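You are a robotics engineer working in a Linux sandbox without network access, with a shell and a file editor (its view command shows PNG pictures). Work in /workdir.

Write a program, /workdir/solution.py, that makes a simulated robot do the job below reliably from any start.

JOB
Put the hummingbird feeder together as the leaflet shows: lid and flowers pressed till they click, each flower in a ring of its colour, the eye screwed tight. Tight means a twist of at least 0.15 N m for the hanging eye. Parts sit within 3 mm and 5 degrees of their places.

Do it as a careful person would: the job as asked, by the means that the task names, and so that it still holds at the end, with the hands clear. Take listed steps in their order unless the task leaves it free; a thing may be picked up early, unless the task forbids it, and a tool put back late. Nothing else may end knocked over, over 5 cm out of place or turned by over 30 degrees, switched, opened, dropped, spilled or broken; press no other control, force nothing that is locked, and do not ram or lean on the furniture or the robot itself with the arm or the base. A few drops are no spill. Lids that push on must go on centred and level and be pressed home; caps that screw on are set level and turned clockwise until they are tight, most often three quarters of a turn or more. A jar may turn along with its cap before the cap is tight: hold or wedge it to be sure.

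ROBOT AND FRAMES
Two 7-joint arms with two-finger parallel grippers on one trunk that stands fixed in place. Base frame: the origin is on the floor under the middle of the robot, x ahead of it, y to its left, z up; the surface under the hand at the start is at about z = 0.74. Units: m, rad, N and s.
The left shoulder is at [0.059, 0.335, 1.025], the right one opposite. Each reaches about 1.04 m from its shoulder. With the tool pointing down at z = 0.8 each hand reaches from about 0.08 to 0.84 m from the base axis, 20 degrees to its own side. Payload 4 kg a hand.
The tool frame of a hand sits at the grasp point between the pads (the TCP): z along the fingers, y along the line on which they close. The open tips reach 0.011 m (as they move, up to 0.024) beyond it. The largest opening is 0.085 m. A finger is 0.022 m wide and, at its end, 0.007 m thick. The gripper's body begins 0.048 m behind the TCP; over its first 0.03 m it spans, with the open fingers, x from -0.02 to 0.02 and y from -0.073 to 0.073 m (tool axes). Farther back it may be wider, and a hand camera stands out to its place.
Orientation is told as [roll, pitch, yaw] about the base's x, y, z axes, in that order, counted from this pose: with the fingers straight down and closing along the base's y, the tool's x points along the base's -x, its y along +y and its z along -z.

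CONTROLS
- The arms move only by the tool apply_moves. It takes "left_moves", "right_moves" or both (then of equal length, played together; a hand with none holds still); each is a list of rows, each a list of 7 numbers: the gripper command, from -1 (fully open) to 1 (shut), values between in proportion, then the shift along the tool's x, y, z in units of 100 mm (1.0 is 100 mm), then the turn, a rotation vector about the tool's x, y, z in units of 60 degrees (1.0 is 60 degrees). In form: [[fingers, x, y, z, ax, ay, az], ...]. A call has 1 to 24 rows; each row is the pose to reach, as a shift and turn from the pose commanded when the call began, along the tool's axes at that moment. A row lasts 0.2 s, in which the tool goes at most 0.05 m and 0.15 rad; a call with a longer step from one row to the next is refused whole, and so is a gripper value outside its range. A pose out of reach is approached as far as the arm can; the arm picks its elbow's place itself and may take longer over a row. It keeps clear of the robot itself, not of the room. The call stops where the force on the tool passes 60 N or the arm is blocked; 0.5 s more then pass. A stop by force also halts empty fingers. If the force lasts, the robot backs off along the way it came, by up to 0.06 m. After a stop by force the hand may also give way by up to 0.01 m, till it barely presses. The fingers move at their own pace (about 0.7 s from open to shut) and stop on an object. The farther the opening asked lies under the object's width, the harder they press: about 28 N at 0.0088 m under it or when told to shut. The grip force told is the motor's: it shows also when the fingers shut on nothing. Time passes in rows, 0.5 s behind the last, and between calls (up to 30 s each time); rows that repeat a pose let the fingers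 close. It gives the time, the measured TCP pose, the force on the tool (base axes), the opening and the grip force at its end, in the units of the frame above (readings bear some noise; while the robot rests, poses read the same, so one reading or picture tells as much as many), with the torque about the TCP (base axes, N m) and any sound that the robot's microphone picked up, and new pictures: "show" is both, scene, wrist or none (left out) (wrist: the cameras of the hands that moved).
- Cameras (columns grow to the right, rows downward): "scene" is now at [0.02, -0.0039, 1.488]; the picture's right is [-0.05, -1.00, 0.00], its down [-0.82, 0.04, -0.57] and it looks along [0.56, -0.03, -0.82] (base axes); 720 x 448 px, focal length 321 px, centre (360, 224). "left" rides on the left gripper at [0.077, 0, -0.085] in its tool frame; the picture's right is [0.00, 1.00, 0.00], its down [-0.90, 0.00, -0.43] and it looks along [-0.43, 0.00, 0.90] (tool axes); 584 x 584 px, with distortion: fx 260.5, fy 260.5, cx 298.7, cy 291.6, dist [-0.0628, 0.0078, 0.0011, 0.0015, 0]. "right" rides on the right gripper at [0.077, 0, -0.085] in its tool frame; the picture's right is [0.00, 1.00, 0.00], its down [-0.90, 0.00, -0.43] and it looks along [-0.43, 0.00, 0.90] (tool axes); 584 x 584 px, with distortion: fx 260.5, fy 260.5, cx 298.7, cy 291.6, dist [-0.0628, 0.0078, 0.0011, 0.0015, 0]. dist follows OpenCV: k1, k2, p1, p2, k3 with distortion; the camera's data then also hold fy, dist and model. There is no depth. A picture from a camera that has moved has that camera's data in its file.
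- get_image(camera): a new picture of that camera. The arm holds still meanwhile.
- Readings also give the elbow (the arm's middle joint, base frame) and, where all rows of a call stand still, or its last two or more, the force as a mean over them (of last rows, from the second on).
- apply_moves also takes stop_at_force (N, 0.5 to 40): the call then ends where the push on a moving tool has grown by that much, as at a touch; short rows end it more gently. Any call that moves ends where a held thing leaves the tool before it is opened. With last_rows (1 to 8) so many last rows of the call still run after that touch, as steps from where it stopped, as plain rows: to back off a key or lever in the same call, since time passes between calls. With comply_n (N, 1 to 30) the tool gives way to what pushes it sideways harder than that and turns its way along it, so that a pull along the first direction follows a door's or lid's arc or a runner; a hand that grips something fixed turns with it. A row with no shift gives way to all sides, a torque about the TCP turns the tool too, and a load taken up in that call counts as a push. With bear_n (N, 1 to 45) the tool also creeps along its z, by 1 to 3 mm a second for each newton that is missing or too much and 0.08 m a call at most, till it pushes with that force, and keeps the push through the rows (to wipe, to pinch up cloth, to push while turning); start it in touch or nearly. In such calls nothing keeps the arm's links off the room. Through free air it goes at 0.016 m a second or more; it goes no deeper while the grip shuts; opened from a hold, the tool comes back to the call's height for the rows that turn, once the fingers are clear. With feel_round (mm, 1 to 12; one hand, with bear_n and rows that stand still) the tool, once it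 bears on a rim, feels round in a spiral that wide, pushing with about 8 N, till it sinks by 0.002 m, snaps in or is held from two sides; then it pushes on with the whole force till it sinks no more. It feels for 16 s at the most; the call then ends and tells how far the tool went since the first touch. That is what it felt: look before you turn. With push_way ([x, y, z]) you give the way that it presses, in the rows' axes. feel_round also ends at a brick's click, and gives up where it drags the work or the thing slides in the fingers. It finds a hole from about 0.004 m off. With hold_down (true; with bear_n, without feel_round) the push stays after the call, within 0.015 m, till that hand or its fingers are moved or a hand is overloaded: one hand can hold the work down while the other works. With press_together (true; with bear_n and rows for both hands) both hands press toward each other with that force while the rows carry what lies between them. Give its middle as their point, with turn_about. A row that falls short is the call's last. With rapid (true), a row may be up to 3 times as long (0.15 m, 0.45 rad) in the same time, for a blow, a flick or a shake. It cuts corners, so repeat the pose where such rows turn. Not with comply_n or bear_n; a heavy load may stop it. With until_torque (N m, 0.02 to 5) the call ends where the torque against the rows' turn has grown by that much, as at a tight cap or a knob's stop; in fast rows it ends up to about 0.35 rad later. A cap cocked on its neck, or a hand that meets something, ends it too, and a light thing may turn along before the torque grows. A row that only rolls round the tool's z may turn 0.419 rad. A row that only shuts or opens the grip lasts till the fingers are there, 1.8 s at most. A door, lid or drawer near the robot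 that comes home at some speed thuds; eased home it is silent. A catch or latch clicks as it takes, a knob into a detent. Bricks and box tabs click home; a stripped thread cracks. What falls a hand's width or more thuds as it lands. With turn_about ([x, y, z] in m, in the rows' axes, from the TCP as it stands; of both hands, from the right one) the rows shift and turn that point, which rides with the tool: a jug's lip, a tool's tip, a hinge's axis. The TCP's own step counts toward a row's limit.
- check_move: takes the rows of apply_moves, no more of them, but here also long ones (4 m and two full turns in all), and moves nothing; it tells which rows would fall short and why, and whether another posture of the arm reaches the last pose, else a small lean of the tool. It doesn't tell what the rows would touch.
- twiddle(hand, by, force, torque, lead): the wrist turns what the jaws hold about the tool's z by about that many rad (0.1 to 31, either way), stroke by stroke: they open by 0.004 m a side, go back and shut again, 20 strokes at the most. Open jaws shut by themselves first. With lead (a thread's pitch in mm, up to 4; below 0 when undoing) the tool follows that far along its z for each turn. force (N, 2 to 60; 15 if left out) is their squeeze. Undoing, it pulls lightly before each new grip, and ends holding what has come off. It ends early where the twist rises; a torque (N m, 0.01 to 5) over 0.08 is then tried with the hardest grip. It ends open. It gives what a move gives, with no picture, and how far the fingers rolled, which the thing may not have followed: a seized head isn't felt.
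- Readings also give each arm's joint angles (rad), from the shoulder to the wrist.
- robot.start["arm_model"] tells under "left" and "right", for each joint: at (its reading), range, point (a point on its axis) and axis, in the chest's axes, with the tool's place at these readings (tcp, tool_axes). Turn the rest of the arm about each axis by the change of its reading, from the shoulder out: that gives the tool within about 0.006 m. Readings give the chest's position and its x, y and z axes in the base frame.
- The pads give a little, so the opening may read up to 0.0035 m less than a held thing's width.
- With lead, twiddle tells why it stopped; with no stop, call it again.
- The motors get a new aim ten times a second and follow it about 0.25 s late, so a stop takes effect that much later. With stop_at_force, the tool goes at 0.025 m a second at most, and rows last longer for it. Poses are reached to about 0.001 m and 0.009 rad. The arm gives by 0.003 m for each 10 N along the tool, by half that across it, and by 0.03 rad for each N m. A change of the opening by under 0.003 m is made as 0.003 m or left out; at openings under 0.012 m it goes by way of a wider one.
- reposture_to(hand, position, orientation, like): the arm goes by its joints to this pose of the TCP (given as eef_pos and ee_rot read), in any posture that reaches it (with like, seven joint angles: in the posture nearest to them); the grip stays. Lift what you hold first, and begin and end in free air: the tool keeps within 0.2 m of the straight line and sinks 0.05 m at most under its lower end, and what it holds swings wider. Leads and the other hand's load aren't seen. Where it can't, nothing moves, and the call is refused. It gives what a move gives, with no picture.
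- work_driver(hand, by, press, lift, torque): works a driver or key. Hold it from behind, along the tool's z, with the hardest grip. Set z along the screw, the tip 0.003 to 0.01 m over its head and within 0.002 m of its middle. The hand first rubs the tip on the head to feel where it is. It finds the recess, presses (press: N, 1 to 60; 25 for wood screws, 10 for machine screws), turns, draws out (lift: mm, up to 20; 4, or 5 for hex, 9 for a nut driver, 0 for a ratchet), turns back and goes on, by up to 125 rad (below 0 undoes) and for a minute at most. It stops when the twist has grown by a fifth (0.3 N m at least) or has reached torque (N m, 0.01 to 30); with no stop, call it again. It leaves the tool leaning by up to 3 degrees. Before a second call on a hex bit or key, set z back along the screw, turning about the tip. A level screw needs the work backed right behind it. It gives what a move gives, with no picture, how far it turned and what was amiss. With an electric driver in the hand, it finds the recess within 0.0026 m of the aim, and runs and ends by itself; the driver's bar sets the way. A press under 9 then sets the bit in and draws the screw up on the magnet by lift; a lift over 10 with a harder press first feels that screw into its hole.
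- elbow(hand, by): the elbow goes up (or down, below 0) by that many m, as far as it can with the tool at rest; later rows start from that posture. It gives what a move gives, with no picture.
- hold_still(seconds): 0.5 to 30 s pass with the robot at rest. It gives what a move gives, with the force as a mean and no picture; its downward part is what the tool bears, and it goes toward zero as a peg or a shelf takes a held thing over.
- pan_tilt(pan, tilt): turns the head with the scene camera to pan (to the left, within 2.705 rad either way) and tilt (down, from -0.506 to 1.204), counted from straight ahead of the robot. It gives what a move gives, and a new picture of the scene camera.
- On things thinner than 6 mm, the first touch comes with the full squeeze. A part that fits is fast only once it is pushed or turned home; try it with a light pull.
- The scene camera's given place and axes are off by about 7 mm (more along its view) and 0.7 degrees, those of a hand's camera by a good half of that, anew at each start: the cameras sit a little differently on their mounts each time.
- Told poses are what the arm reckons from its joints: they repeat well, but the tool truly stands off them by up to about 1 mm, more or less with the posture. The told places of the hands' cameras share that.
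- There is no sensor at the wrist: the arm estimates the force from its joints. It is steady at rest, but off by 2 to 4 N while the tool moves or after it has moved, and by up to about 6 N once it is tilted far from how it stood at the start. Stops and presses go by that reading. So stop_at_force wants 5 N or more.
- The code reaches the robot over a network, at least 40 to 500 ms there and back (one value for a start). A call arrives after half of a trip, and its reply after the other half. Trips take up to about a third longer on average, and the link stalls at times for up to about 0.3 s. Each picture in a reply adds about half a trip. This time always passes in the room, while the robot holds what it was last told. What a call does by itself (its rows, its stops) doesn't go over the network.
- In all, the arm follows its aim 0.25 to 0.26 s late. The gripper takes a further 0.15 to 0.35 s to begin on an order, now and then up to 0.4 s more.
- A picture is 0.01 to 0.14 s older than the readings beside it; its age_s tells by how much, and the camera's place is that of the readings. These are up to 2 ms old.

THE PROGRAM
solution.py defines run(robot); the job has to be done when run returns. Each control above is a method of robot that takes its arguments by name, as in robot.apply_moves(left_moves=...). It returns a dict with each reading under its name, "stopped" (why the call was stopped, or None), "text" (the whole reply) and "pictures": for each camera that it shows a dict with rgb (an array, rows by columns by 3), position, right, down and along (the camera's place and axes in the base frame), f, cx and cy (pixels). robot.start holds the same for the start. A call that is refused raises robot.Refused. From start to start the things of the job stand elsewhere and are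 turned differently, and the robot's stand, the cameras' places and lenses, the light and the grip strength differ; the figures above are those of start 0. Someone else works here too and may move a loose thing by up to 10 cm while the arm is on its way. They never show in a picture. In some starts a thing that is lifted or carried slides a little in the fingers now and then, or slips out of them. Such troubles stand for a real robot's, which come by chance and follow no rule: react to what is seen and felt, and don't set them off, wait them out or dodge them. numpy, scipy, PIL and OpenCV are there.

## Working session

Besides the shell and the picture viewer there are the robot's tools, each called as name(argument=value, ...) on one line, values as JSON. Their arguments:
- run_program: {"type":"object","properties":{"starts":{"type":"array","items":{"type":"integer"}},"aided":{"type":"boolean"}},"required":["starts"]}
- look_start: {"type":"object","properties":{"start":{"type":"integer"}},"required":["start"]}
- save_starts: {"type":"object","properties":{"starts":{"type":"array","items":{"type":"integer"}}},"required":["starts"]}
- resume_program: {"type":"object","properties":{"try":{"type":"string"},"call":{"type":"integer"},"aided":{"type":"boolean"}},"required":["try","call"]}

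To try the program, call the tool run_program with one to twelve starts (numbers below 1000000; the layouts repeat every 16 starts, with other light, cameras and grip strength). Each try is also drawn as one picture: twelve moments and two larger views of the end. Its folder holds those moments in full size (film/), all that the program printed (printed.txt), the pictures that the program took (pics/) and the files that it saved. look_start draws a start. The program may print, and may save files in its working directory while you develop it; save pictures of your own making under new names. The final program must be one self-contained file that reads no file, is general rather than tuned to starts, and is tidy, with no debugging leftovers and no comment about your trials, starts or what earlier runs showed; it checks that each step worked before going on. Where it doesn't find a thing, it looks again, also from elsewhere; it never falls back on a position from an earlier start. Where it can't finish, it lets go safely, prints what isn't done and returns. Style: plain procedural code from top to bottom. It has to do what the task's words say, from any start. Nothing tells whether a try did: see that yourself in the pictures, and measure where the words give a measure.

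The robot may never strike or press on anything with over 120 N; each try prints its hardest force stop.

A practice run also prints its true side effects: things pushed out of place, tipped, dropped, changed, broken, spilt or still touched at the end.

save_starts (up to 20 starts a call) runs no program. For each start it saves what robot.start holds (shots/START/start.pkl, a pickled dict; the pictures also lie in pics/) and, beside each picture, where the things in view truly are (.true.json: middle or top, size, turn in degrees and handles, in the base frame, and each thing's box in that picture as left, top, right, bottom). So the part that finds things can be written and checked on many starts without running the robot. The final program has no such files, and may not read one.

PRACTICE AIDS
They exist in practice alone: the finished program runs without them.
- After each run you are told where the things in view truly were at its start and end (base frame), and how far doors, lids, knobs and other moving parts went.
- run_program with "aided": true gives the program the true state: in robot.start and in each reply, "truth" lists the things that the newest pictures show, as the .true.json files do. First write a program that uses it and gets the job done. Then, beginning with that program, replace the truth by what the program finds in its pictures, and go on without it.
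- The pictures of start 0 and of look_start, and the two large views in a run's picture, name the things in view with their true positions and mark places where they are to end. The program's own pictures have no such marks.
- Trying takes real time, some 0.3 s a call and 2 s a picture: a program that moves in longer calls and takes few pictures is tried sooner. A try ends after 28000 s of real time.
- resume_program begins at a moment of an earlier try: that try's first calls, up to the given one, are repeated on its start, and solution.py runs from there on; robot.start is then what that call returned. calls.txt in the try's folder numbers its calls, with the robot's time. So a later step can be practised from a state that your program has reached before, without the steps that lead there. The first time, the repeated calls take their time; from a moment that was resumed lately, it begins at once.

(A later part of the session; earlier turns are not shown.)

run_program(starts=[244,245,246,247,248,249,250,251,252,253,254,255])

```text
start 244: the program ran to its end; ended at 1526 s after 697 calls; force stops 0; side effects: none; picture: runs/052_start244/film.png
truly, at the start (base frame, m): feeder dish middle [0.5, -0.029, 0.8], turned 115.0 degrees; perch ring middle [0.56, -0.287, 0.746], turned 174.0 degrees; spacer tube middle [0.773, -0.4, 0.757], turned -81.0 degrees; ant moat middle [0.763, -0.17, 0.752], turned 51.0 degrees; red feeder lid middle [0.408, 0.244, 0.752], turned -110.0 degrees; yellow feeder flower middle [0.798, 0.193, 0.752], turned 21.0 degrees; white feeder flower middle [0.635, 0.057, 0.752], turned -21.0 degrees; yellow feeder flower middle [0.718, -0.027, 0.752], turned -91.0 degrees; white feeder flower middle [0.778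, -0.075, 0.752], turned -56.0 degrees; yellow feeder flower middle [0.699, 0.354, 0.752], turned -40.0 degrees; white feeder flower middle [0.599, 0.253, 0.752], turned -163.0 degrees; hanging eye middle [0.683, -0.096, 0.749], turned 91.0 degrees; flower rack middle [0.71, 0.17, 0.748], turned -90.0 degrees; thumb nut middle [0.6, -0.5, 0.747], turned -90.0 degrees; lamp crown middle [0.5, -0.525, 0.776], turned -90.0 degrees
truly, at the end (base frame, m): feeder dish middle [0.506, -0.03, 0.8], turned 115.0 degrees; perch ring middle [0.507, -0.031, 0.782], turned -104.0 degrees; ant moat middle [0.507, -0.031, 0.837], turned 36.0 degrees; red feeder lid middle [0.506, -0.03, 0.778], turned 16.0 degrees; yellow feeder flower middle [0.555, -0.017, 0.777], turned -128.0 degrees; white feeder flower middle [0.519, 0.018, 0.777], turned -140.0 degrees; yellow feeder flower middle [0.471, 0.005, 0.777], turned 63.0 degrees; white feeder flower middle [0.542, -0.065, 0.777], turned 82.0 degrees; yellow feeder flower middle [0.494, -0.079, 0.777], turned -144.0 degrees; white feeder flower middle [0.458, -0.044, 0.777], turned 169.0 degrees; hanging eye middle [0.506, -0.03, 0.873], turned -37.0 degrees; lamp crown middle [0.5, -0.525, 0.776], turned -90.0 degrees
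1 troubles; The feeder is complete.

start 245: the program ran to its end; ended at 1234 s after 648 calls; force stops 0; side effects: none; picture: runs/052_start245/film.png
truly, at the start (base frame, m): feeder dish middle [0.455, 0.044, 0.8], turned 113.0 degrees; perch ring middle [0.559, -0.199, 0.746], turned 69.0 degrees; spacer tube middle [0.577, -0.017, 0.757], turned -80.0 degrees; ant moat middle [0.774, -0.243, 0.752], turned 5.0 degrees; red feeder lid middle [0.531, 0.253, 0.752], turned -170.0 degrees; yellow feeder flower middle [0.669, 0.071, 0.752], turned 84.0 degrees; white feeder flower middle [0.758, 0.143, 0.752], turned -109.0 degrees; yellow feeder flower middle [0.796, 0.368, 0.752], turned -124.0 degrees; white feeder flower middle [0.614, 0.095, 0.752], turned 76.0 degrees; yellow feeder flower middle [0.681, 0.233, 0.757], turned -92.0 degrees; white feeder flower middle [0.76, -0.065, 0.752], turned 25.0 degrees; hanging eye middle [0.645, -0.021, 0.749], turned 122.0 degrees; lamp crown middle [0.5, -0.425, 0.776], turned -90.0 degrees; thumb nut middle [0.6, -0.4, 0.747], turned -90.0 degrees; thumb nut middle [0.6, -0.47, 0.747], turned -90.0 degrees; sooty cracked globe middle [0.71, -0.46, 0.795], turned -90.0 degrees
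truly, at the end (base frame, m): feeder dish middle [0.455, 0.042, 0.8], turned 112.0 degrees; perch ring middle [0.455, 0.043, 0.782], turned 172.0 degrees; ant moat middle [0.454, 0.043, 0.837], turned 15.0 degrees; red feeder lid middle [0.455, 0.042, 0.778], turned -68.0 degrees; yellow feeder flower middle [0.486, 0.082, 0.777], turned 31.0 degrees; white feeder flower middle [0.436, 0.089, 0.777], turned -177.0 degrees; yellow feeder flower middle [0.473, -0.004, 0.777], turned -27.0 degrees; white feeder flower middle [0.424, 0.003, 0.777], turned -173.0 degrees; yellow feeder flower middle [0.405, 0.05, 0.777], turned -85.0 degrees; white feeder flower middle [0.504, 0.035, 0.777], turned 123.0 degrees; hanging eye middle [0.455, 0.042, 0.873], turned 62.0 degrees; lamp crown middle [0.5, -0.425, 0.776], turned -90.0 degrees; lamp tank middle [0.55, -0.62, 0.831], turned -90.0 degrees
0 troubles; The feeder is complete.

start 246: the program ran to its end; ended at 1275 s after 647 calls; force stops 0; side effects: none; picture: runs/052_start246/film.png
truly, at the start (base frame, m): feeder dish middle [0.466, 0.143, 0.8], turned -137.0 degrees; perch ring middle [0.513, -0.079, 0.746], turned -92.0 degrees; spacer tube middle [0.732, 0.066, 0.757], turned 161.0 degrees; ant moat middle [0.751, -0.203, 0.752], turned -64.0 degrees; red feeder lid middle [0.509, 0.418, 0.752], turned -138.0 degrees; yellow feeder flower middle [0.604, 0.56, 0.752], turned -179.0 degrees; white feeder flower middle [0.685, 0.202, 0.752], turned 156.0 degrees; yellow feeder flower middle [0.772, 0.184, 0.752], turned -93.0 degrees; white feeder flower middle [0.787, 0.14, 0.752], turned -82.0 degrees; yellow feeder flower middle [0.757, 0.01, 0.752], turned 141.0 degrees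; white feeder flower middle [0.724, 0.147, 0.752], turned -132.0 degrees; hanging eye middle [0.625, 0.131, 0.749], turned -45.0 degrees; lamp crown middle [0.5, -0.325, 0.776], turned -90.0 degrees; flower rack middle [0.71, 0.37, 0.748], turned -90.0 degrees; thumb nut middle [0.6, -0.3, 0.747], turned -90.0 degrees; thumb nut middle [0.6, -0.37, 0.747], turned -90.0 degrees
truly, at the end (base frame, m): perch ring middle [0.471, 0.148, 0.782], turned -30.0 degrees; ant moat middle [0.471, 0.147, 0.837], turned -34.0 degrees; red feeder lid middle [0.47, 0.148, 0.778], turned -30.0 degrees; yellow feeder flower middle [0.513, 0.123, 0.777], turned 153.0 degrees; white feeder flower middle [0.47, 0.098, 0.777], turned -129.0 degrees; yellow feeder flower middle [0.47, 0.198, 0.777], turned -139.0 degrees; white feeder flower middle [0.427, 0.173, 0.777], turned -82.0 degrees; yellow feeder flower middle [0.427, 0.123, 0.777], turned -159.0 degrees; white feeder flower middle [0.513, 0.173, 0.777], turned 93.0 degrees; hanging eye middle [0.47, 0.148, 0.873], turned 130.0 degrees; lamp tank middle [0.55, -0.52, 0.831], turned -90.0 degrees; lamp crown middle [0.5, -0.325, 0.776], turned -90.0 degrees; clear globe middle [0.505, -0.69, 0.795], turned -90.0 degrees
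0 troubles; The feeder is complete.

start 247: the program ran to its end; ended at 1419 s after 666 calls; force stops 0; side effects: none; picture: runs/052_start247/film.png
truly, at the start (base frame, m): feeder dish middle [0.555, -0.04, 0.8], turned -90.0 degrees; perch ring middle [0.382, -0.26, 0.746], turned 113.0 degrees; spacer tube middle [0.755, -0.145, 0.757], turned 150.0 degrees; ant moat middle [0.695, 0.037, 0.752], turned -13.0 degrees; red feeder lid middle [0.376, 0.124, 0.752], turned 2.0 degrees; yellow feeder flower middle [0.781, 0.058, 0.752], turned -83.0 degrees; white feeder flower middle [0.677, -0.056, 0.752], turned 116.0 degrees; yellow feeder flower middle [0.52, 0.115, 0.752], turned -107.0 degrees; white feeder flower middle [0.593, 0.095, 0.752], turned 87.0 degrees; yellow feeder flower middle [0.696, 0.277, 0.752], turned 16.0 degrees; white feeder flower middle [0.704, -0.122, 0.752], turned -179.0 degrees; hanging eye middle [0.731, -0.251, 0.749], turned -167.0 degrees; thumb nut middle [0.6, -0.5, 0.747], turned -90.0 degrees; lamp crown middle [0.5, -0.525, 0.776], turned -90.0 degrees; flower rack middle [0.71, 0.17, 0.748], turned -90.0 degrees; leaflet middle [0.914, -0.121, 0.873], turned -89.0 degrees
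truly, at the end (base frame, m): feeder dish middle [0.563, -0.039, 0.8], turned -91.0 degrees; perch ring middle [0.563, -0.039, 0.782], turned 29.0 degrees; ant moat middle [0.563, -0.039, 0.837], turned -26.0 degrees; red feeder lid middle [0.563, -0.039, 0.778], turned 149.0 degrees; yellow feeder flower middle [0.562, -0.089, 0.777], turned -11.0 degrees; white feeder flower middle [0.519, -0.063, 0.777], turned 142.0 degrees; yellow feeder flower middle [0.52, -0.013, 0.777], turned -122.0 degrees; white feeder flower middle [0.564, 0.011, 0.777], turned -49.0 degrees; yellow feeder flower middle [0.607, -0.014, 0.777], turned -135.0 degrees; white feeder flower middle [0.606, -0.064, 0.777], turned -42.0 degrees; hanging eye middle [0.563, -0.039, 0.872], turned 134.0 degrees; lamp crown middle [0.5, -0.525, 0.776], turned -90.0 degrees
0 troubles; The feeder is complete.

start 248: the program ran to its end; ended at 1306 s after 657 calls; force stops 0; side effects: none; picture: runs/052_start248/film.png
truly, at the start (base frame, m): feeder dish middle [0.529, -0.051, 0.8], turned -92.0 degrees; perch ring middle [0.525, -0.3, 0.746], turned -97.0 degrees; spacer tube middle [0.721, -0.264, 0.757], turned 94.0 degrees; ant moat middle [0.704, -0.375, 0.752], turned 118.0 degrees; red feeder lid middle [0.434, 0.133, 0.752], turned 167.0 degrees; yellow feeder flower middle [0.731, 0.312, 0.752], turned -4.0 degrees; white feeder flower middle [0.688, -0.038, 0.752], turned -165.0 degrees; yellow feeder flower middle [0.815, 0.213, 0.752], turned 110.0 degrees; white feeder flower middle [0.767, -0.136, 0.752], turned 163.0 degrees; yellow feeder flower middle [0.686, 0.051, 0.752], turned 60.0 degrees; white feeder flower middle [0.61, 0.224, 0.752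], turned -26.0 degrees; hanging eye middle [0.699, -0.16, 0.749], turned -105.0 degrees; flower rack middle [0.71, 0.17, 0.748], turned -90.0 degrees; lamp crown middle [0.5, -0.525, 0.776], turned -90.0 degrees; thumb nut middle [0.6, -0.5, 0.747], turned -90.0 degrees
truly, at the end (base frame, m): feeder dish middle [0.539, -0.053, 0.8], turned -94.0 degrees; perch ring middle [0.539, -0.053, 0.782], turned 163.0 degrees; ant moat middle [0.539, -0.053, 0.837], turned 131.0 degrees; red feeder lid middle [0.539, -0.053, 0.778], turned -77.0 degrees; yellow feeder flower middle [0.55, -0.102, 0.777], turned -82.0 degrees; white feeder flower middle [0.527, -0.004, 0.777], turned 102.0 degrees; yellow feeder flower middle [0.575, -0.019, 0.777], turned -26.0 degrees; white feeder flower middle [0.502, -0.087, 0.777], turned -138.0 degrees; yellow feeder flower middle [0.491, -0.038, 0.777], turned 43.0 degrees; white feeder flower middle [0.587, -0.068, 0.777], turned -44.0 degrees; hanging eye middle [0.539, -0.053, 0.872], turned 121.0 degrees; lamp crown middle [0.5, -0.525, 0.776], turned -90.0 degrees
0 troubles; The feeder is complete.

start 249: the program ran to its end; ended at 1437 s after 664 calls; force stops 0; side effects: none; picture: runs/052_start249/film.png
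truly, at the start (base frame, m): feeder dish middle [0.591, -0.061, 0.8], turned 12.0 degrees; perch ring middle [0.505, -0.298, 0.746], turned -61.0 degrees; spacer tube middle [0.671, -0.202, 0.757], turned -151.0 degrees; ant moat middle [0.766, -0.002, 0.752], turned 168.0 degrees; red feeder lid middle [0.417, 0.259, 0.752], turned -92.0 degrees; yellow feeder flower middle [0.465, -0.063, 0.752], turned -86.0 degrees; white feeder flower middle [0.591, 0.147, 0.752], turned 13.0 degrees; yellow feeder flower middle [0.782, -0.156, 0.752], turned 6.0 degrees; white feeder flower middle [0.631, 0.327, 0.752], turned 46.0 degrees; yellow feeder flower middle [0.526, 0.118, 0.752], turned -162.0 degrees; white feeder flower middle [0.759, 0.302, 0.752], turned -84.0 degrees; hanging eye middle [0.762, -0.322, 0.749], turned 106.0 degrees
truly, at the end (base frame, m): feeder dish middle [0.599, -0.061, 0.8], turned 10.0 degrees; perch ring middle [0.6, -0.06, 0.782], turned 73.0 degrees; ant moat middle [0.599, -0.06, 0.837], turned 150.0 degrees; red feeder lid middle [0.599, -0.061, 0.778], turned -167.0 degrees; yellow feeder flower middle [0.55, -0.072, 0.777], turned -58.0 degrees; white feeder flower middle [0.565, -0.024, 0.777], turned -34.0 degrees; yellow feeder flower middle [0.633, -0.097, 0.777], turned 124.0 degrees; white feeder flower middle [0.584, -0.109, 0.777], turned 58.0 degrees; yellow feeder flower middle [0.613, -0.013, 0.777], turned 77.0 degrees; white feeder flower middle [0.648, -0.049, 0.777], turned 171.0 degrees; hanging eye middle [0.599, -0.061, 0.873], turned 161.0 degrees; lamp crown middle [0.5, -0.525, 0.776], turned -90.0 degrees
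0 troubles; The feeder is complete.

start 250: the program ran to its end; ended at 1283 s after 652 calls; force stops 0; side effects: none; picture: runs/052_start250/film.png
truly, at the start (base frame, m): feeder dish middle [0.488, -0.07, 0.8], turned 111.0 degrees; perch ring middle [0.558, -0.321, 0.746], turned -93.0 degrees; spacer tube middle [0.724, -0.014, 0.757], turned 152.0 degrees; ant moat middle [0.752, -0.22, 0.752], turned 50.0 degrees; red feeder lid middle [0.495, 0.254, 0.752], turned -42.0 degrees; yellow feeder flower middle [0.599, 0.074, 0.752], turned -148.0 degrees; white feeder flower middle [0.7, 0.334, 0.752], turned -91.0 degrees; yellow feeder flower middle [0.7, -0.078, 0.752], turned 164.0 degrees; white feeder flower middle [0.676, 0.0, 0.752], turned -2.0 degrees; yellow feeder flower middle [0.71, 0.063, 0.752], turned 104.0 degrees; white feeder flower middle [0.723, -0.145, 0.752], turned -108.0 degrees; hanging eye middle [0.726, -0.32, 0.749], turned 139.0 degrees; flower rack middle [0.71, 0.17, 0.748], turned -90.0 degrees; lamp crown middle [0.5, -0.525, 0.776], turned -90.0 degrees; thumb nut middle [0.6, -0.5, 0.747], turned -90.0 degrees; thumb nut middle [0.6, -0.57, 0.747], turned -90.0 degrees
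truly, at the end (base frame, m): feeder dish middle [0.493, -0.069, 0.8], turned 111.0 degrees; perch ring middle [0.494, -0.069, 0.782], turned -105.0 degrees; ant moat middle [0.493, -0.069, 0.837], turned 34.0 degrees; red feeder lid middle [0.493, -0.069, 0.778], turned -105.0 degrees; yellow feeder flower middle [0.458, -0.033, 0.777], turned -178.0 degrees; white feeder flower middle [0.445, -0.082, 0.777], turned -106.0 degrees; yellow feeder flower middle [0.48, -0.117, 0.777], turned -91.0 degrees; white feeder flower middle [0.506, -0.021, 0.777], turned -121.0 degrees; yellow feeder flower middle [0.542, -0.056, 0.777], turned -46.0 degrees; white feeder flower middle [0.528, -0.104, 0.777], turned 28.0 degrees; hanging eye middle [0.493, -0.069, 0.873], turned 125.0 degrees; lamp crown middle [0.5, -0.525, 0.776], turned -90.0 degrees
0 troubles; The feeder is complete.

start 251: the program ran to its end; ended at 1343 s after 709 calls; force stops 0; side effects: none; picture: runs/052_start251/film.png
truly, at the start (base frame, m): feeder dish middle [0.438, -0.022, 0.8], turned -72.0 degrees; perch ring middle [0.489, -0.25, 0.746], turned 99.0 degrees; spacer tube middle [0.613, -0.049, 0.757], turned 5.0 degrees; ant moat middle [0.747, -0.043, 0.752], turned 101.0 degrees; red feeder lid middle [0.506, 0.19, 0.752], turned 179.0 degrees; yellow feeder flower middle [0.678, 0.372, 0.752], turned 70.0 degrees; white feeder flower middle [0.575, 0.346, 0.752], turned -176.0 degrees; yellow feeder flower middle [0.617, 0.0, 0.752], turned -55.0 degrees; white feeder flower middle [0.802, 0.232, 0.752], turned -22.0 degrees; yellow feeder flower middle [0.687, 0.058, 0.752], turned 65.0 degrees; white feeder flower middle [0.677, -0.001, 0.752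], turned 152.0 degrees; hanging eye middle [0.764, -0.218, 0.749], turned 105.0 degrees; flower rack middle [0.71, 0.17, 0.748], turned -90.0 degrees; leaflet middle [0.929, -0.04, 0.873], turned -90.0 degrees
truly, at the end (base frame, m): feeder dish middle [0.438, -0.023, 0.8], turned -70.0 degrees; perch ring middle [0.439, -0.023, 0.782], turned 47.0 degrees; spacer tube middle [0.438, -0.023, 0.807], turned 127.0 degrees; ant moat middle [0.439, -0.023, 0.837], turned -137.0 degrees; red feeder lid middle [0.438, -0.023, 0.778], turned 166.0 degrees; yellow feeder flower middle [0.452, -0.071, 0.777], turned -4.0 degrees; white feeder flower middle [0.424, 0.025, 0.777], turned 35.0 degrees; yellow feeder flower middle [0.39, -0.011, 0.777], turned -128.0 degrees; white feeder flower middle [0.487, -0.035, 0.777], turned 160.0 degrees; yellow feeder flower middle [0.473, 0.013, 0.777], turned -69.0 degrees; white feeder flower middle [0.404, -0.059, 0.777], turned -161.0 degrees; hanging eye middle [0.438, -0.023, 0.873], turned 117.0 degrees; lamp crown middle [0.5, -0.525, 0.776], turned -90.0 degrees
1 troubles; The feeder is complete.

start 252: the program ran to its end; ended at 1525 s after 721 calls; force stops 0; side effects: none; picture: runs/052_start252/film.png
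truly, at the start (base frame, m): feeder dish middle [0.53, 0.009, 0.8], turned 153.0 degrees; perch ring middle [0.44, -0.233, 0.746], turned -169.0 degrees; spacer tube middle [0.642, -0.228, 0.757], turned -126.0 degrees; ant moat middle [0.74, -0.328, 0.752], turned 0.0 degrees; red feeder lid middle [0.536, 0.263, 0.752], turned -147.0 degrees; yellow feeder flower middle [0.769, -0.08, 0.752], turned -89.0 degrees; white feeder flower middle [0.546, 0.421, 0.752], turned -9.0 degrees; yellow feeder flower middle [0.757, 0.368, 0.752], turned -161.0 degrees; white feeder flower middle [0.684, -0.002, 0.752], turned 169.0 degrees; yellow feeder flower middle [0.716, -0.064, 0.752], turned 99.0 degrees; white feeder flower middle [0.782, 0.003, 0.752], turned -120.0 degrees; hanging eye middle [0.657, -0.32, 0.749], turned 107.0 degrees; flower rack middle [0.71, 0.22, 0.748], turned -90.0 degrees; lamp crown middle [0.5, -0.475, 0.776], turned -90.0 degrees; thumb nut middle [0.6, -0.45, 0.747], turned -90.0 degrees; thumb nut middle [0.6, -0.52, 0.747], turned -90.0 degrees
truly, at the end (base frame, m): feeder dish middle [0.536, 0.012, 0.8], turned 152.0 degrees; perch ring middle [0.536, 0.012, 0.782], turned -46.0 degrees; ant moat middle [0.536, 0.012, 0.837], turned 10.0 degrees; red feeder lid middle [0.536, 0.012, 0.778], turned -46.0 degrees; yellow feeder flower middle [0.57, -0.024, 0.777], turned 45.0 degrees; white feeder flower middle [0.584, 0.024, 0.777], turned -177.0 degrees; yellow feeder flower middle [0.549, 0.06, 0.777], turned 78.0 degrees; white feeder flower middle [0.522, -0.036, 0.777], turned -87.0 degrees; yellow feeder flower middle [0.487, 0.0, 0.777], turned 114.0 degrees; white feeder flower middle [0.501, 0.048, 0.777], turned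 -151.0 degrees; hanging eye middle [0.536, 0.012, 0.873], turned 132.0 degrees; lamp crown middle [0.5, -0.475, 0.776], turned -90.0 degrees
1 troubles; The feeder is complete.

start 253: the program ran to its end; ended at 1391 s after 717 calls; force stops 0; side effects: none; picture: runs/052_start253/film.png
truly, at the start (base frame, m): feeder dish middle [0.451, -0.046, 0.8], turned -91.0 degrees; perch ring middle [0.444, -0.285, 0.746], turned 75.0 degrees; spacer tube middle [0.663, 0.064, 0.757], turned 21.0 degrees; ant moat middle [0.669, -0.059, 0.752], turned 28.0 degrees; red feeder lid middle [0.539, 0.276, 0.752], turned -5.0 degrees; yellow feeder flower middle [0.736, 0.3, 0.752], turned -164.0 degrees; white feeder flower middle [0.757, 0.056, 0.752], turned 85.0 degrees; yellow feeder flower middle [0.601, 0.122, 0.752], turned 151.0 degrees; white feeder flower middle [0.572, -0.06, 0.752], turned -33.0 degrees; yellow feeder flower middle [0.608, 0.027, 0.752], turned -33.0 degrees; white feeder flower middle [0.787, 0.147, 0.752], turned 17.0 degrees; hanging eye middle [0.702, -0.284, 0.749], turned -90.0 degrees; flower rack middle [0.71, 0.17, 0.748], turned -90.0 degrees; lamp crown middle [0.5, -0.525, 0.776], turned -90.0 degrees; thumb nut middle [0.6, -0.5, 0.747], turned -90.0 degrees; thumb nut middle [0.6, -0.57, 0.747], turned -90.0 degrees
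truly, at the end (base frame, m): feeder dish middle [0.456, -0.044, 0.8], turned -94.0 degrees; perch ring middle [0.457, -0.044, 0.782], turned -167.0 degrees; spacer tube middle [0.456, -0.044, 0.807], turned 19.0 degrees; ant moat middle [0.457, -0.044, 0.837], turned 18.0 degrees; red feeder lid middle [0.456, -0.044, 0.778], turned -47.0 degrees; yellow feeder flower middle [0.49, -0.081, 0.777], turned 150.0 degrees; white feeder flower middle [0.442, -0.092, 0.777], turned 173.0 degrees; yellow feeder flower middle [0.408, -0.055, 0.777], turned 148.0 degrees; white feeder flower middle [0.422, -0.007, 0.777], turned -50.0 degrees; yellow feeder flower middle [0.471, 0.004, 0.777], turned 167.0 degrees; white feeder flower middle [0.505, -0.033, 0.777], turned -120.0 degrees; hanging eye middle [0.456, -0.044, 0.872], turned -76.0 degrees; lamp crown middle [0.5, -0.525, 0.776], turned -90.0 degrees
2 troubles; The feeder is complete.

start 254: the program ran to its end; ended at 1730 s after 781 calls; force stops 0; side effects: none; picture: runs/052_start254/film.png
truly, at the start (base frame, m): feeder dish middle [0.5, -0.058, 0.8], turned 172.0 degrees; perch ring middle [0.413, -0.276, 0.746], turned 92.0 degrees; spacer tube middle [0.796, -0.014, 0.757], turned -31.0 degrees; ant moat middle [0.62, -0.24, 0.752], turned -38.0 degrees; red feeder lid middle [0.466, 0.252, 0.752], turned -92.0 degrees; yellow feeder flower middle [0.65, 0.376, 0.752], turned 89.0 degrees; white feeder flower middle [0.708, 0.301, 0.752], turned -33.0 degrees; yellow feeder flower middle [0.58, 0.332, 0.752], turned -179.0 degrees; white feeder flower middle [0.587, 0.057, 0.752], turned 56.0 degrees; yellow feeder flower middle [0.692, -0.056, 0.752], turned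 178.0 degrees; white feeder flower middle [0.69, 0.036, 0.752], turned -67.0 degrees; hanging eye middle [0.636, -0.06, 0.749], turned -178.0 degrees; flower rack middle [0.71, 0.17, 0.748], turned -90.0 degrees; lamp crown middle [0.5, -0.525, 0.776], turned -90.0 degrees; thumb nut middle [0.6, -0.5, 0.747], turned -90.0 degrees; thumb nut middle [0.6, -0.57, 0.747], turned -90.0 degrees
truly, at the end (base frame, m): feeder dish middle [0.504, -0.059, 0.8], turned 174.0 degrees; perch ring middle [0.505, -0.059, 0.782], turned 131.0 degrees; ant moat middle [0.505, -0.059, 0.837], turned -30.0 degrees; red feeder lid middle [0.504, -0.059, 0.778], turned 11.0 degrees; yellow feeder flower middle [0.488, -0.106, 0.777], turned 159.0 degrees; white feeder flower middle [0.537, -0.097, 0.777], turned -82.0 degrees; yellow feeder flower middle [0.553, -0.05, 0.777], turned -47.0 degrees; white feeder flower middle [0.521, -0.012, 0.777], turned -68.0 degrees; yellow feeder flower middle [0.472, -0.021, 0.777], turned 144.0 degrees; white feeder flower middle [0.455, -0.068, 0.777], turned -62.0 degrees; hanging eye middle [0.504, -0.059, 0.873], turned -43.0 degrees; lamp crown middle [0.5, -0.525, 0.776], turned -90.0 degrees
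2 troubles; The feeder is complete.

start 255: the program ran to its end; ended at 1329 s after 683 calls; force stops 0; side effects: none; picture: runs/052_start255/film.png
truly, at the start (base frame, m): feeder dish middle [0.431, 0.113, 0.8], turned -175.0 degrees; perch ring middle [0.513, -0.174, 0.746], turned 138.0 degrees; spacer tube middle [0.674, 0.087, 0.757], turned -165.0 degrees; ant moat middle [0.733, -0.069, 0.752], turned 84.0 degrees; red feeder lid middle [0.51, 0.353, 0.752], turned -171.0 degrees; yellow feeder flower middle [0.625, 0.21, 0.752], turned 136.0 degrees; white feeder flower middle [0.748, 0.079, 0.752], turned 63.0 degrees; yellow feeder flower middle [0.574, 0.089, 0.752], turned 61.0 degrees; white feeder flower middle [0.728, 0.131, 0.752], turned 72.0 degrees; yellow feeder flower middle [0.595, 0.023, 0.752], turned -1.0 degrees; white feeder flower middle [0.801, -0.037, 0.752], turned -81.0 degrees; hanging eye middle [0.699, -0.146, 0.749], turned -71.0 degrees; lamp crown middle [0.5, -0.425, 0.776], turned -90.0 degrees; thumb nut middle [0.6, -0.4, 0.747], turned -90.0 degrees; thumb nut middle [0.6, -0.47, 0.747], turned -90.0 degrees; sooty cracked globe middle [0.71, -0.46, 0.795], turned -90.0 degrees
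truly, at the end (base frame, m): feeder dish middle [0.437, 0.116, 0.8], turned -177.0 degrees; perch ring middle [0.437, 0.115, 0.782], turned -1.0 degrees; ant moat middle [0.437, 0.116, 0.837], turned 52.0 degrees; red feeder lid middle [0.437, 0.116, 0.778], turned -1.0 degrees; yellow feeder flower middle [0.413, 0.16, 0.777], turned 75.0 degrees; white feeder flower middle [0.461, 0.072, 0.777], turned 165.0 degrees; yellow feeder flower middle [0.411, 0.073, 0.777], turned -179.0 degrees; white feeder flower middle [0.463, 0.159, 0.777], turned -50.0 degrees; yellow feeder flower middle [0.487, 0.115, 0.777], turned -3.0 degrees; white feeder flower middle [0.387, 0.117, 0.777], turned -83.0 degrees; hanging eye middle [0.437, 0.116, 0.873], turned 129.0 degrees; lamp crown middle [0.5, -0.425, 0.776], turned -90.0 degrees; lamp tank middle [0.55, -0.62, 0.831], turned -90.0 degrees
0 troubles; The feeder is complete.
```

```bash
cd /workdir; grep -h "pull" runs/052*/log.txt | tr '\n' ' '; echo; grep "Trouble" runs/052*/log.txt | cut -c1-200; grep -h "strokes" runs/052*/log.txt | sed 's/|-\?[0-9.]* //g' | cut -c1-200
```

```text
  pull True [0.1, 0.1]   pull True [0.1, 0.0]   pull True [0.1, 0.0]   pull True [0.0, 0.0]   pull True [0.0, 0.0]   pull True [-0.1, -0.1]   pull True [0.0, 0.0]   pull True [0.0, 0.0]   pull True [0.1, 0.0]   pull True [0.1, 0.0]   pull False [2.7, 1.7]   pull False [1.7, 0.2]   pull True [0.1, 0.0]   pull True [0.1, 0.0] 
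runs/052_start244/log.txt:Trouble: the yellow flower is no longer where it was.
runs/052_start251/log.txt:Trouble: the right hand didn't get the perch.
runs/052_start252/log.txt:Trouble: the lid slipped out of the left hand.
runs/052_start253/log.txt:Trouble: the left hand didn't get the yellow flower.
runs/052_start253/log.txt:Trouble: too few of the lid's ports are in view.
runs/052_start254/log.txt:Trouble: the yellow flower slipped out of the left hand.
runs/052_start254/log.txt:Trouble: the moat is no longer where it was.
  strokes 13 STOP -0.07 0.33 0.29 0.21 0.32 0.47 0.46 0.52 0.61 w 0.006
  strokes 13 STOP 0.09 0.63 0.58 0.70 0.90 0.87 w 0.006
  strokes 13 STOP 0.04 0.22 0.31 0.28 0.29 0.24 0.36 0.36 0.58 w 0.0065
  strokes 13 STOP -0.15 0.37 0.62 0.70 0.59 0.59 w 0.0065
  strokes 13 STOP -0.04 0.48 0.57 0.46 0.60 0.74 w 0.0064
  strokes 13 STOP -0.04 0.39 0.48 0.49 0.58 0.56 w 0.0059
  strokes 13 STOP -0.34 0.19 0.32 0.44 0.34 0.46 w 0.0067
  strokes 13 STOP -0.29 0.07 0.20 0.05 0.21 0.24 w 0.006
  strokes 13 STOP -0.24 0.32 0.44 0.34 0.59 0.64 w 0.0061
  strokes 13 STOP -0.25 0.44 0.33 0.54 0.51 0.45 w 0.0064
  strokes 15 STOP -0.09 0.31 0.41 0.39 0.40 0.44 0.42 0.44 0.49 0.49 w 0.006
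  strokes 13 STOP -0.08 0.39 0.43 0.40 0.23 0.37 w 0.0087
```

```bash
cd /workdir && cat src/50_finding.py
```

```text
# ---------------------------------------------------------------- finding the parts

def calibrate(hand, lid):
    """Works out how the hand's camera truly sits on its mount, from pictures of the lid taken from all round."""
    middle, views, sightings, first = lid[:3, 3], [], [], None
    for turn, lean, higher, back, left in ((-1.4, 0.68, 0, 0.1, 0), (-1.4, 0.1, 0, -0.04, 0), (-0.5, 0.3, 0.13, 0, 0.1),
                                           (0, 0.68, 0, 0, 0), (0, 0.68, 0, 0.1, -0.1), (0.5, 0.3, 0.13, 0.1, 0),
                                           (1.4, 0.1, 0, -0.04, 0), (1.4, 0.68, 0, 0.1, 0)):
        ways = [(6 * abs(off), [camera_over(middle, LOOKING_Z + higher,
                                            tool_pose(middle, outward(hand, middle) + turn + off, lean), back, left)])
                for off in np.arange(-1.2, 1.3, 0.3)]
        if min(effort(hand, *poses) for _, poses in ways) < 8:
            travel_easiest(hand, ways)
            set_opening(hand, FULL_OPENING)
            views.append(look(hand))
            own = rough_lid(views[-1], middle[2])
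            first = own if first is None else first
            own = own @ frame(rotvec=np.rint(bearing_of((inv(own) @ first)[:3, 0]) / SIXTH) * SIXTH * UP)
            sightings += port_sightings(views[-1], own).values()
    if len(sightings) < 20:
        raise Trouble(f"the {hand} camera saw too little of the lid")
    leeway = np.array([0.02, 0.02, 0.001, 0.005, 0.005, 0.1] + 3 * [0.005] + 3 * [0.006])

    def errors(shares):
        change = shares * leeway
        for view in views:
            view.pose = view.told @ frame(change[6:9], change[9:])
        return np.append(misses(nudged(first, change[:6]), sightings), 0.5 * shares)

    shares = least_squares(errors, np.zeros(12), loss="soft_l1", f_scale=0.7).x
    if np.percentile(np.abs(errors(shares)), 90) > 1.3:
        raise Trouble(f"the lid didn't lie still for the {hand} camera")
    bot.mount[hand] = frame(*(shares * leeway)[6:].reshape(2, 3))
    bot.calibrated.append(hand)


def to_do():
    return list((Counter(STEPS) - Counter(kind for kind, _ in bot.fitted)).elements())


def loose(kind, pose, doubt=0.0):
    """A part that isn't fitted yet. The doubt is how far from above it the camera was that placed it."""
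    return SimpleNamespace(kind=kind, pose=pose, doubt=doubt)


def known(kind):
    return [thing for thing in bot.things if thing.kind == kind]


def forget(*things):
    bot.things = [other for other in bot.things if all(other is not thing for thing in things)]


def family(kind):
    return "bright" if kind in FLOWERS + ("eye",) else kind


def is_spurious(view, kind, place):
    """Whether a small thing that seems to be there is in truth a piece of the feeder or of a large part.
    What lies on the feeder is only believed from straight above it."""
    on_lid = frame(on_level(view, place, LID_TOP + 0.005))
    if bot.fitted and apart(on_lid, bot.feeder) < 0.085:
        ports = ports_of(bot.feeder, 0)[list(bot.ports)]
        return (apart(view.pose, bot.feeder) > 0.03 or apart(on_lid, bot.feeder) < 0.022
                or any(apart(on_lid, frame(port)) < 0.008 for port in ports))
    return any(apart(thing.pose, frame(place)) < LARGE[thing.kind].outer + 0.008
               for thing in bot.things if thing.kind in LARGE and (thing.kind != "perch" or kind == "spacer"))


def note(view):
    """Adds the small parts that the picture shows to those known. The view from most nearly above counts."""
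    for kind, place in spot_small(view):
        if kind in to_do() and not is_spurious(view, kind, place):
            seen = loose(kind, resting(kind, np.append(place[:2], TABLE)), apart(view.pose, frame(place)))
            twins = [thing for thing in bot.things if family(thing.kind) == family(kind)
                     and norm((middle_of(thing.kind, thing.pose) - place)[:2]) < 0.024]
            if all(seen.doubt < twin.doubt for twin in twins):
                forget(*twins)
                bot.things.append(seen)


def survey(wide=False):
    """Looks over the table from above, and notes afresh where the feeder and the loose parts are."""
    spots = [(0.42, -0.2), (0.64, -0.2), (0.64, 0.1), (0.64, 0.36), (0.42, 0.36), (0.42, 0.1)]
    if wide:
        spots = [(0.28, -0.1), (0.36, -0.4), (0.66, -0.42), (0.53, -0.1), (0.72, -0.1),
                 (0.72, 0.22), (0.66, 0.48), (0.36, 0.48), (0.53, 0.22), (0.28, 0.22)]
    views = []
    for spot in spots:
        point = np.append(spot, TABLE)
        hand = nearer_hand(point)
        ways = [(abs(turn), [camera_over(point, TABLE + 0.36, tool_pose(point, turn, 0.35))]) for turn in (0, -1, 1)]
        travel_easiest(hand, ways)
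        set_opening(hand, FULL_OPENING)
        views.append(look(hand))
    bot.things = []
    for kind in LARGE:
        (place, clarity), view = max(((spot_large(view, kind), view) for view in views), key=lambda seen: seen[0][1])
        if clarity > 0.3 and (kind in to_do() or not bot.fitted):
            bot.things.append(loose(kind, frame(place)))
        elif clarity > 0.3 and kind == "lid":
            place = on_level(view, place + RING[0] * UP, LID_TOP)
            if apart(frame(place), bot.feeder) > 0.02:
                bot.feeder = shifted(bot.feeder, (place - bot.feeder[:3, 3]) * [1, 1, 0])
    for view in views:
        note(view)
    bot.surveyed = True


def close_views(point):
    """Two close pictures of the point: from straight above, and at a slant."""
    hand = nearer_hand(point) if nearer_hand(point) in bot.calibrated else bot.calibrated[0]
    ways = []
    for turn, lean, slant in product(np.arange(-2, 2.1, 0.4), (0, 0.45, FULL_LEAN),
                                     ((0.14, 0), (0.06, 0.13), (0.06, -0.13))):
        pose = tool_pose(point, outward(hand, point) + turn, lean)
        ways.append((abs(turn) + abs(lean - 0.45) + 3 * (lean == 0) + 5 * abs(slant[1]),
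                     [camera_over(point, LOOKING_Z, pose, *slant), camera_over(point, LOOKING_Z, pose)]))
    _, above = travel_easiest(hand, ways)
    set_opening(hand, FULL_OPENING)
    view = look(hand)
    go(hand, above)
    return look(hand), view


def examine_large(views, thing):
    """The pose of the dish, lid or perch; None if it isn't under the camera, and then its place is corrected."""
    place, clarity = spot_large(views[0], thing.kind)
    if clarity < 0.3:
        raise Trouble(f"the {thing.kind} isn't where it was")
    thing.pose = frame(place)
    if thing.kind == "lid" and apart(thing.pose, bot.feeder) < 0.12:
        pose = match_lid(views, place)
        if tilt_of(pose) > 0.4:
            return pose
    if apart(thing.pose, views[0].pose) > 0.025:
        return None
    if thing.kind == "dish":
        return measure_dish(views[0])
    if thing.kind == "lid":
        return measure_lid(views, TABLE, ANY_POSE)[0]
    return measure_perch(views[0], match_perch(views, place))


def is_built_in(kind, pose):
    """Whether a small part in that pose would be inside the feeder, and so can't be a loose one."""
    middle = frame(middle_of(kind, pose))
    sunk = apart(middle, bot.feeder) < 0.07 and points_of(kind, pose)[:, 2].min() < LID_TOP - 0.006
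    return bool(bot.fitted) and (sunk or any(apart(middle, bot.feeder @ other) < 0.014 for _, other in bot.fitted))


def lies_on_feeder(thing):
    return apart(thing.pose, bot.feeder) < 0.11 and points_of(thing.kind, thing.pose)[:, 2].min() > LID_TOP - 0.012


def examine_small(views, thing):
    """The pose of a small part, whose kind may be corrected; None if no loose part is there."""
    if thing.kind == "moat" and lies_on_feeder(thing):
        return measure_round(views, "moat", thing.pose, ANY_SHIFT)
    if thing.kind == "spacer" and 0.02 < apart(thing.pose, bot.feeder) < 0.08:
        pose, score = match_stray_spacer(views, middle_of("spacer", thing.pose))
        return pose if score > 0.68 else None
    kinds = [kind for kind in dict.fromkeys(to_do()) if family(kind) == family(thing.kind)]
    fits = [(*match_small(views, kind, middle_of(thing.kind, thing.pose)), kind) for kind in kinds]
    pose, score, kind = max(fits, key=lambda fit: fit[1])
    if score < 0.72 or is_built_in(kind, pose):
        return None
    if kind in FLOWERS:
        kind = flower_shown(views, pose)
        if hole_area(tones(views[0], apply(pose, 0.016 * UP), 45, 0.001), 45, 45) >= BORE:
            return None
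    thing.kind = kind
    return pose


def examine(thing):
    """Measures a loose part from close by, and again if it wasn't under the camera. Returns whether it is there."""
    for _ in range(3):
        views = close_views(middle_of(thing.kind, thing.pose))
        pose = (examine_large if thing.kind in LARGE else examine_small)(views, thing)
        thing.pose = thing.pose if pose is None else pose
        centred = apart(frame(middle_of(thing.kind, thing.pose)), views[0].pose) < 0.025
        if centred and (pose is not None or thing.kind not in LARGE):
            break
    if pose is None:
        forget(thing)
        if apart(thing.pose, bot.feeder) < 0.15:
            bot.last_place = thing.pose
    else:
        points = points_of(thing.kind, pose)
        above, pitch = points[:, 2].min() - TABLE, max(np.ptp(points[:, 0]), 0.027) / 50
        amid_table = tones(views[0], middle_of(thing.kind, pose), 45, pitch)["table"].mean() > 0.35
        on_table = above < (0.008 if amid_table else 0.0025)
        thing.pose, thing.doubt = shifted(pose, -above * on_table * UP), 0
    note(views[0])
    return pose is not None


def misses_at(thing):
    return sum(apart(thing.pose, pose) < 0.025 for pose in bot.missed)


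def is_hemmed_in(thing):
    """Whether a part lies under the feeder's edge, or has proved to be too near it for the fingers."""
    points = points_of(thing.kind, thing.pose)
    radii = norm(points[points[:, 2] < LID_TOP - 0.012, :2] - bot.feeder[:2, 3], axis=1)
    edge = LARGE["lid" if "perch" in to_do() else "perch"].outer
    return bool(bot.fitted) and radii.min(initial=1) < edge + 0.005 + 0.015 * misses_at(thing)


def find(kind):
    """A loose part of that kind, measured from close by. Where none is known, the table is searched again.
    None if there is none to be seen."""
    def drawback(thing):
        return apart(thing.pose, bot.feeder) + 0.2 * misses_at(thing) + (thing.kind != kind)

    examined = []
    for search in ("known", "near", "wide"):
        if search != "known":
            survey(wide=search == "wide")
        while True:
            likely = [thing for thing in bot.things
                      if (thing.kind == kind or search == "wide" and family(thing.kind) == family(kind))
                      and all(apart(thing.pose, pose) > 0.02 for pose in examined)
                      and norm(thing.pose[:2, 3] - shoulder(nearer_hand(thing.pose[:3, 3]))[:2]) < 0.88]
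            if not likely:
                break
            thing = min(likely, key=drawback)
            examined.append(thing.pose)
            if examine(thing) and thing.kind == kind:
                return thing
    return None


def follow_perch(view):
    """Notes by how much the fitted perch is turned from where it belongs."""
    seat = shifted(bot.feeder, (PARTS["perch"].seat - PARTS["lid"].seat) * UP)
    turn, clarity = spokes(view, seat)
    if clarity > 0.3:
        bot.askew = wrapped(turn - SIXTH / 2, THIRD)
        perch = inv(bot.feeder) @ seat @ frame(rotvec=turn * UP)
        bot.fitted = [(kind, perch if kind == "perch" else pose) for kind, pose in bot.fitted]


def look_at_feeder():
    """Measures the feeder from close by, and notes what its ports hold and how the perch is turned.
    Returns the pictures."""
    for _ in range(3):
        views = close_views(bot.feeder[:3, 3])
        bot.ports = measure_feeder(views[0])
        if apart(views[0].pose, bot.feeder) < 0.02:
            bot.fitted = [(kind, pose) for kind, pose in bot.fitted
                          if kind not in FLOWERS or bot.ports.get(port_at(pose), True)]
            if bot.fitted:
                note(views[0])
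            if "perch" not in to_do():
                follow_perch(views[0])
            return views
    raise Trouble("the feeder doesn't stay put")


def note_stray_moat(view):
    """Looks for the moat on top of the feeder. Its red doesn't stand out there, so only its round edges tell."""
    height, inner, outer = PARTS["moat"].mark
    guesses = grid(np.append(bot.feeder[:2, 3], LID_TOP + 0.01 + height), 3, 0.03).reshape(-1, 3)
    centre, clarity = max((round_centre(view, guess, inner, outer, 0.015) for guess in guesses), key=lambda fit: fit[1])
    if clarity > 0.5:
        bot.things.append(loose("moat", frame(centre - height * UP)))


def note_stray_spacer(view):
    """Looks for the spacer on top of the feeder."""
    points, dark = dark_on_lid(view)
    dark = cv2.GaussianBlur(dark, (0, 0), 6)
    if dark.max() > 0.42:
        bot.things.append(loose("spacer", resting("spacer", points.reshape(-1, 3)[dark.argmax()] - 0.012 * UP)))


def shown_in_seat(views, kind):
    """The pose of the lid, perch, spacer, moat or eye if it shows on the rod, in or near its seat; else None."""
    seat = frame(np.append(bot.feeder[:2, 3], TABLE + PARTS[kind].seat))
    if kind == "lid":
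        return bot.feeder if measure_lid(views, seat[2, 3], ANY_POSE)[0][2, 3] > seat[2, 3] - 0.01 else None
    if kind == "spacer":
        return seat if shows_spacer(views, seat) else None
    if kind == "eye":
        return match_eye(views)
    pose = measure_perch(views[0], seat) if kind == "perch" else measure_round(views, kind, seat, ANY_SHIFT)
    if pose is None or apart(pose, seat) > 0.005 or pose[2, 3] < seat[2, 3] - 0.008:
        return None
    return pose if kind == "perch" or shows_well(views[0], pose) else None


def find_on_feeder(kind, near):
    """The pose of a part of that kind that shows in or near its seat but isn't counted as fitted; else None.
    Of several flowers, it is the nearest to the given pose."""
    views = look_at_feeder()
    if kind in FLOWERS:
        counted = [port_at(pose) for fitted, pose in bot.fitted if fitted == kind]
        ports = [port for port, full in bot.ports.items() if full and FLOWERS[port % 2] == kind and port not in counted]
        poses = map(frame, ports_of(bot.feeder, FLOWER["seat"] - PARTS["lid"].seat)[ports])
        return min(poses, key=lambda pose: apart(pose, near), default=None)
    pose = shown_in_seat(views, kind)
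    if pose is None and kind == "spacer":
        note_stray_spacer(views[0])
    if pose is None and kind == "moat":
        note_stray_moat(views[0])
    return pose
```

```bash
cd /workdir && awk '/ eye$/{e=1} e' runs/052_start254/log.txt | cut -c1-330; echo; awk '/ eye$/{e=1} e' runs/052_start251/log.txt | cut -c1-330
```

```text
== #605 t=1327 eye
     match eye 0.870 tilt 108 z 0.7400
  examine True eye at [ 0.637 -0.061  0.75 ] tilt 108 turn -178
  pick right b-92 l-16  0.026
  again eye at [ 0.637 -0.06   0.75 ] tilt 108 turn -178
  width 0.0244
     CARRY FAILED left False [0.5497 0.0482 1.0034] [ 0.4291 -0.0754  0.92  ] b177 l-29 b10 l0 [-0.401, 0.981, -0.567, 1.693, -1.218, 1.159, -1.686]
  held eye at [ 0.429 -0.075  0.895] tilt 0 turn 10 moved [ 0. -0.  0.]
  aim left b10 l0 lid at [ 0.504 -0.061  0.778] tilt 0 turn 10
    #648 1414.1 apply l p [0.5036, -0.0621, 0.9051] F [3.3, 1.2, -1.0] w 0.006 37.0 {'stop_at_force': 7} stopped in row 5 (left hand): FORCE 
  lower above 0.5
    #653 1426.5 apply r p [0.5137, -0.1145, 0.8118] F [1.2, -2.4, 2.7] w 0.0436 0.1 {'stop_at_force': 7} stopped in row 6 (right hand): FORCE 
  pull False [2.7, 1.7]
    #663 1445.1 apply l p [0.5041, -0.0611, 0.9046] F [0.2, 1.1, -1.2] w 0.006 37.0 {'stop_at_force': 7} stopped in row 5 (left hand): FORCE 
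  pull False [1.7, 0.2]
    #672 1461.8 apply l p [0.5068, -0.0594, 0.9069] F [0.5, 2.7, 0.8] w 0.006 37.0 {'stop_at_force': 7} stopped in row 4 (left hand): FORCE 
    #673 1463.3 apply l p [0.5069, -0.0591, 0.9069] F [1.0, 1.3, -0.4] w 0.006 37.1 {'stop_at_force': 7} stopped in row 3 (left hand): FORCE 
    #674 1480.8 apply l p [0.5013, -0.0603, 0.9028] F [-1.3, 3.1, 8.4] w 0.006 36.8 {'bear_n': 8, 'feel_round': 4}  {'the left tool went since the first touch': [-0.0062, -0.001, -0.0038]}
    #675 1482.3 apply l p [0.5014, -0.0603, 0.9028] F [0.6, 2.4, 0.1] w 0.006 36.8 {'stop_at_force': 7} stopped in row 3 (left hand): FORCE 
  pull True [0.1, 0.0]
    #753 1671.0 apply l p [0.5017, -0.0591, 0.8958] F [3.4, 2.5, -1.3] w 0.006 36.8 {'until_torque': 0.35} stopped in row 4 (left hand): the torque grew by the amount asked 
  strokes 15 |0.05 |0.07 |0.12 |0.09 |0.21 |0.03 |0.11 |0.09 |0.05 |0.10 |0.02 |0.01 |0.11 |0.05 STOP -0.09 0.31 0.41 0.39 0.40 0.44 0.42 0.44 0.49 0.49 w 0.006
  askew -0.0
  on feeder eye at [ 0.505 -0.059  0.872] tilt 0 turn 137 111111
The eye is in place.
The feeder is complete.
cpu 71.535860098 clock 1729.7 calls 781

== #561 t=1045 eye
     match eye 0.899 tilt 108 z 0.7400
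  examine True eye at [ 0.763 -0.217  0.75 ] tilt 108 turn 105
  pick right b-164 l-17  0.026
  again eye at [ 0.763 -0.218  0.75 ] tilt 108 turn 105
  width 0.026
  held eye at [ 0.365 -0.005  0.895] tilt 0 turn 166 moved [-0.  0. -0.]
  aim left b-13 l0 lid at [ 0.438 -0.025  0.778] tilt 0 turn 46
    #607 1129.2 apply l p [0.4388, -0.0246, 0.9033] F [-0.5, -0.9, 2.4] w 0.006 29.0 {'stop_at_force': 7} stopped in row 4 (left hand): FORCE 
  lower above -1.3
    #612 1141.8 apply r p [0.4776, -0.0613, 0.8113] F [3.8, -3.1, 0.6] w 0.0432 0.2 {'stop_at_force': 7} stopped in row 7 (right hand): FORCE 
  pull True [0.0, 0.0]
    #685 1292.3 apply l p [0.4385, -0.0232, 0.8966] F [2.9, 0.4, -1.0] w 0.0056 28.8 {'until_torque': 0.35} stopped in row 4 (left hand): the torque grew by the amount asked 
  strokes 13 |-0.27 |-0.08 |-0.35 |-0.18 |-0.23 |-0.24 |-0.14 |-0.28 |-0.26 |-0.22 |-0.30 |-0.21 STOP -0.29 0.07 0.20 0.05 0.21 0.24 w 0.006
  askew 0.6
  on feeder eye at [ 0.439 -0.022  0.87 ] tilt 0 turn 117 111111
The eye is in place.
The feeder is complete.
cpu 62.33985274 clock 1342.8 calls 709
```

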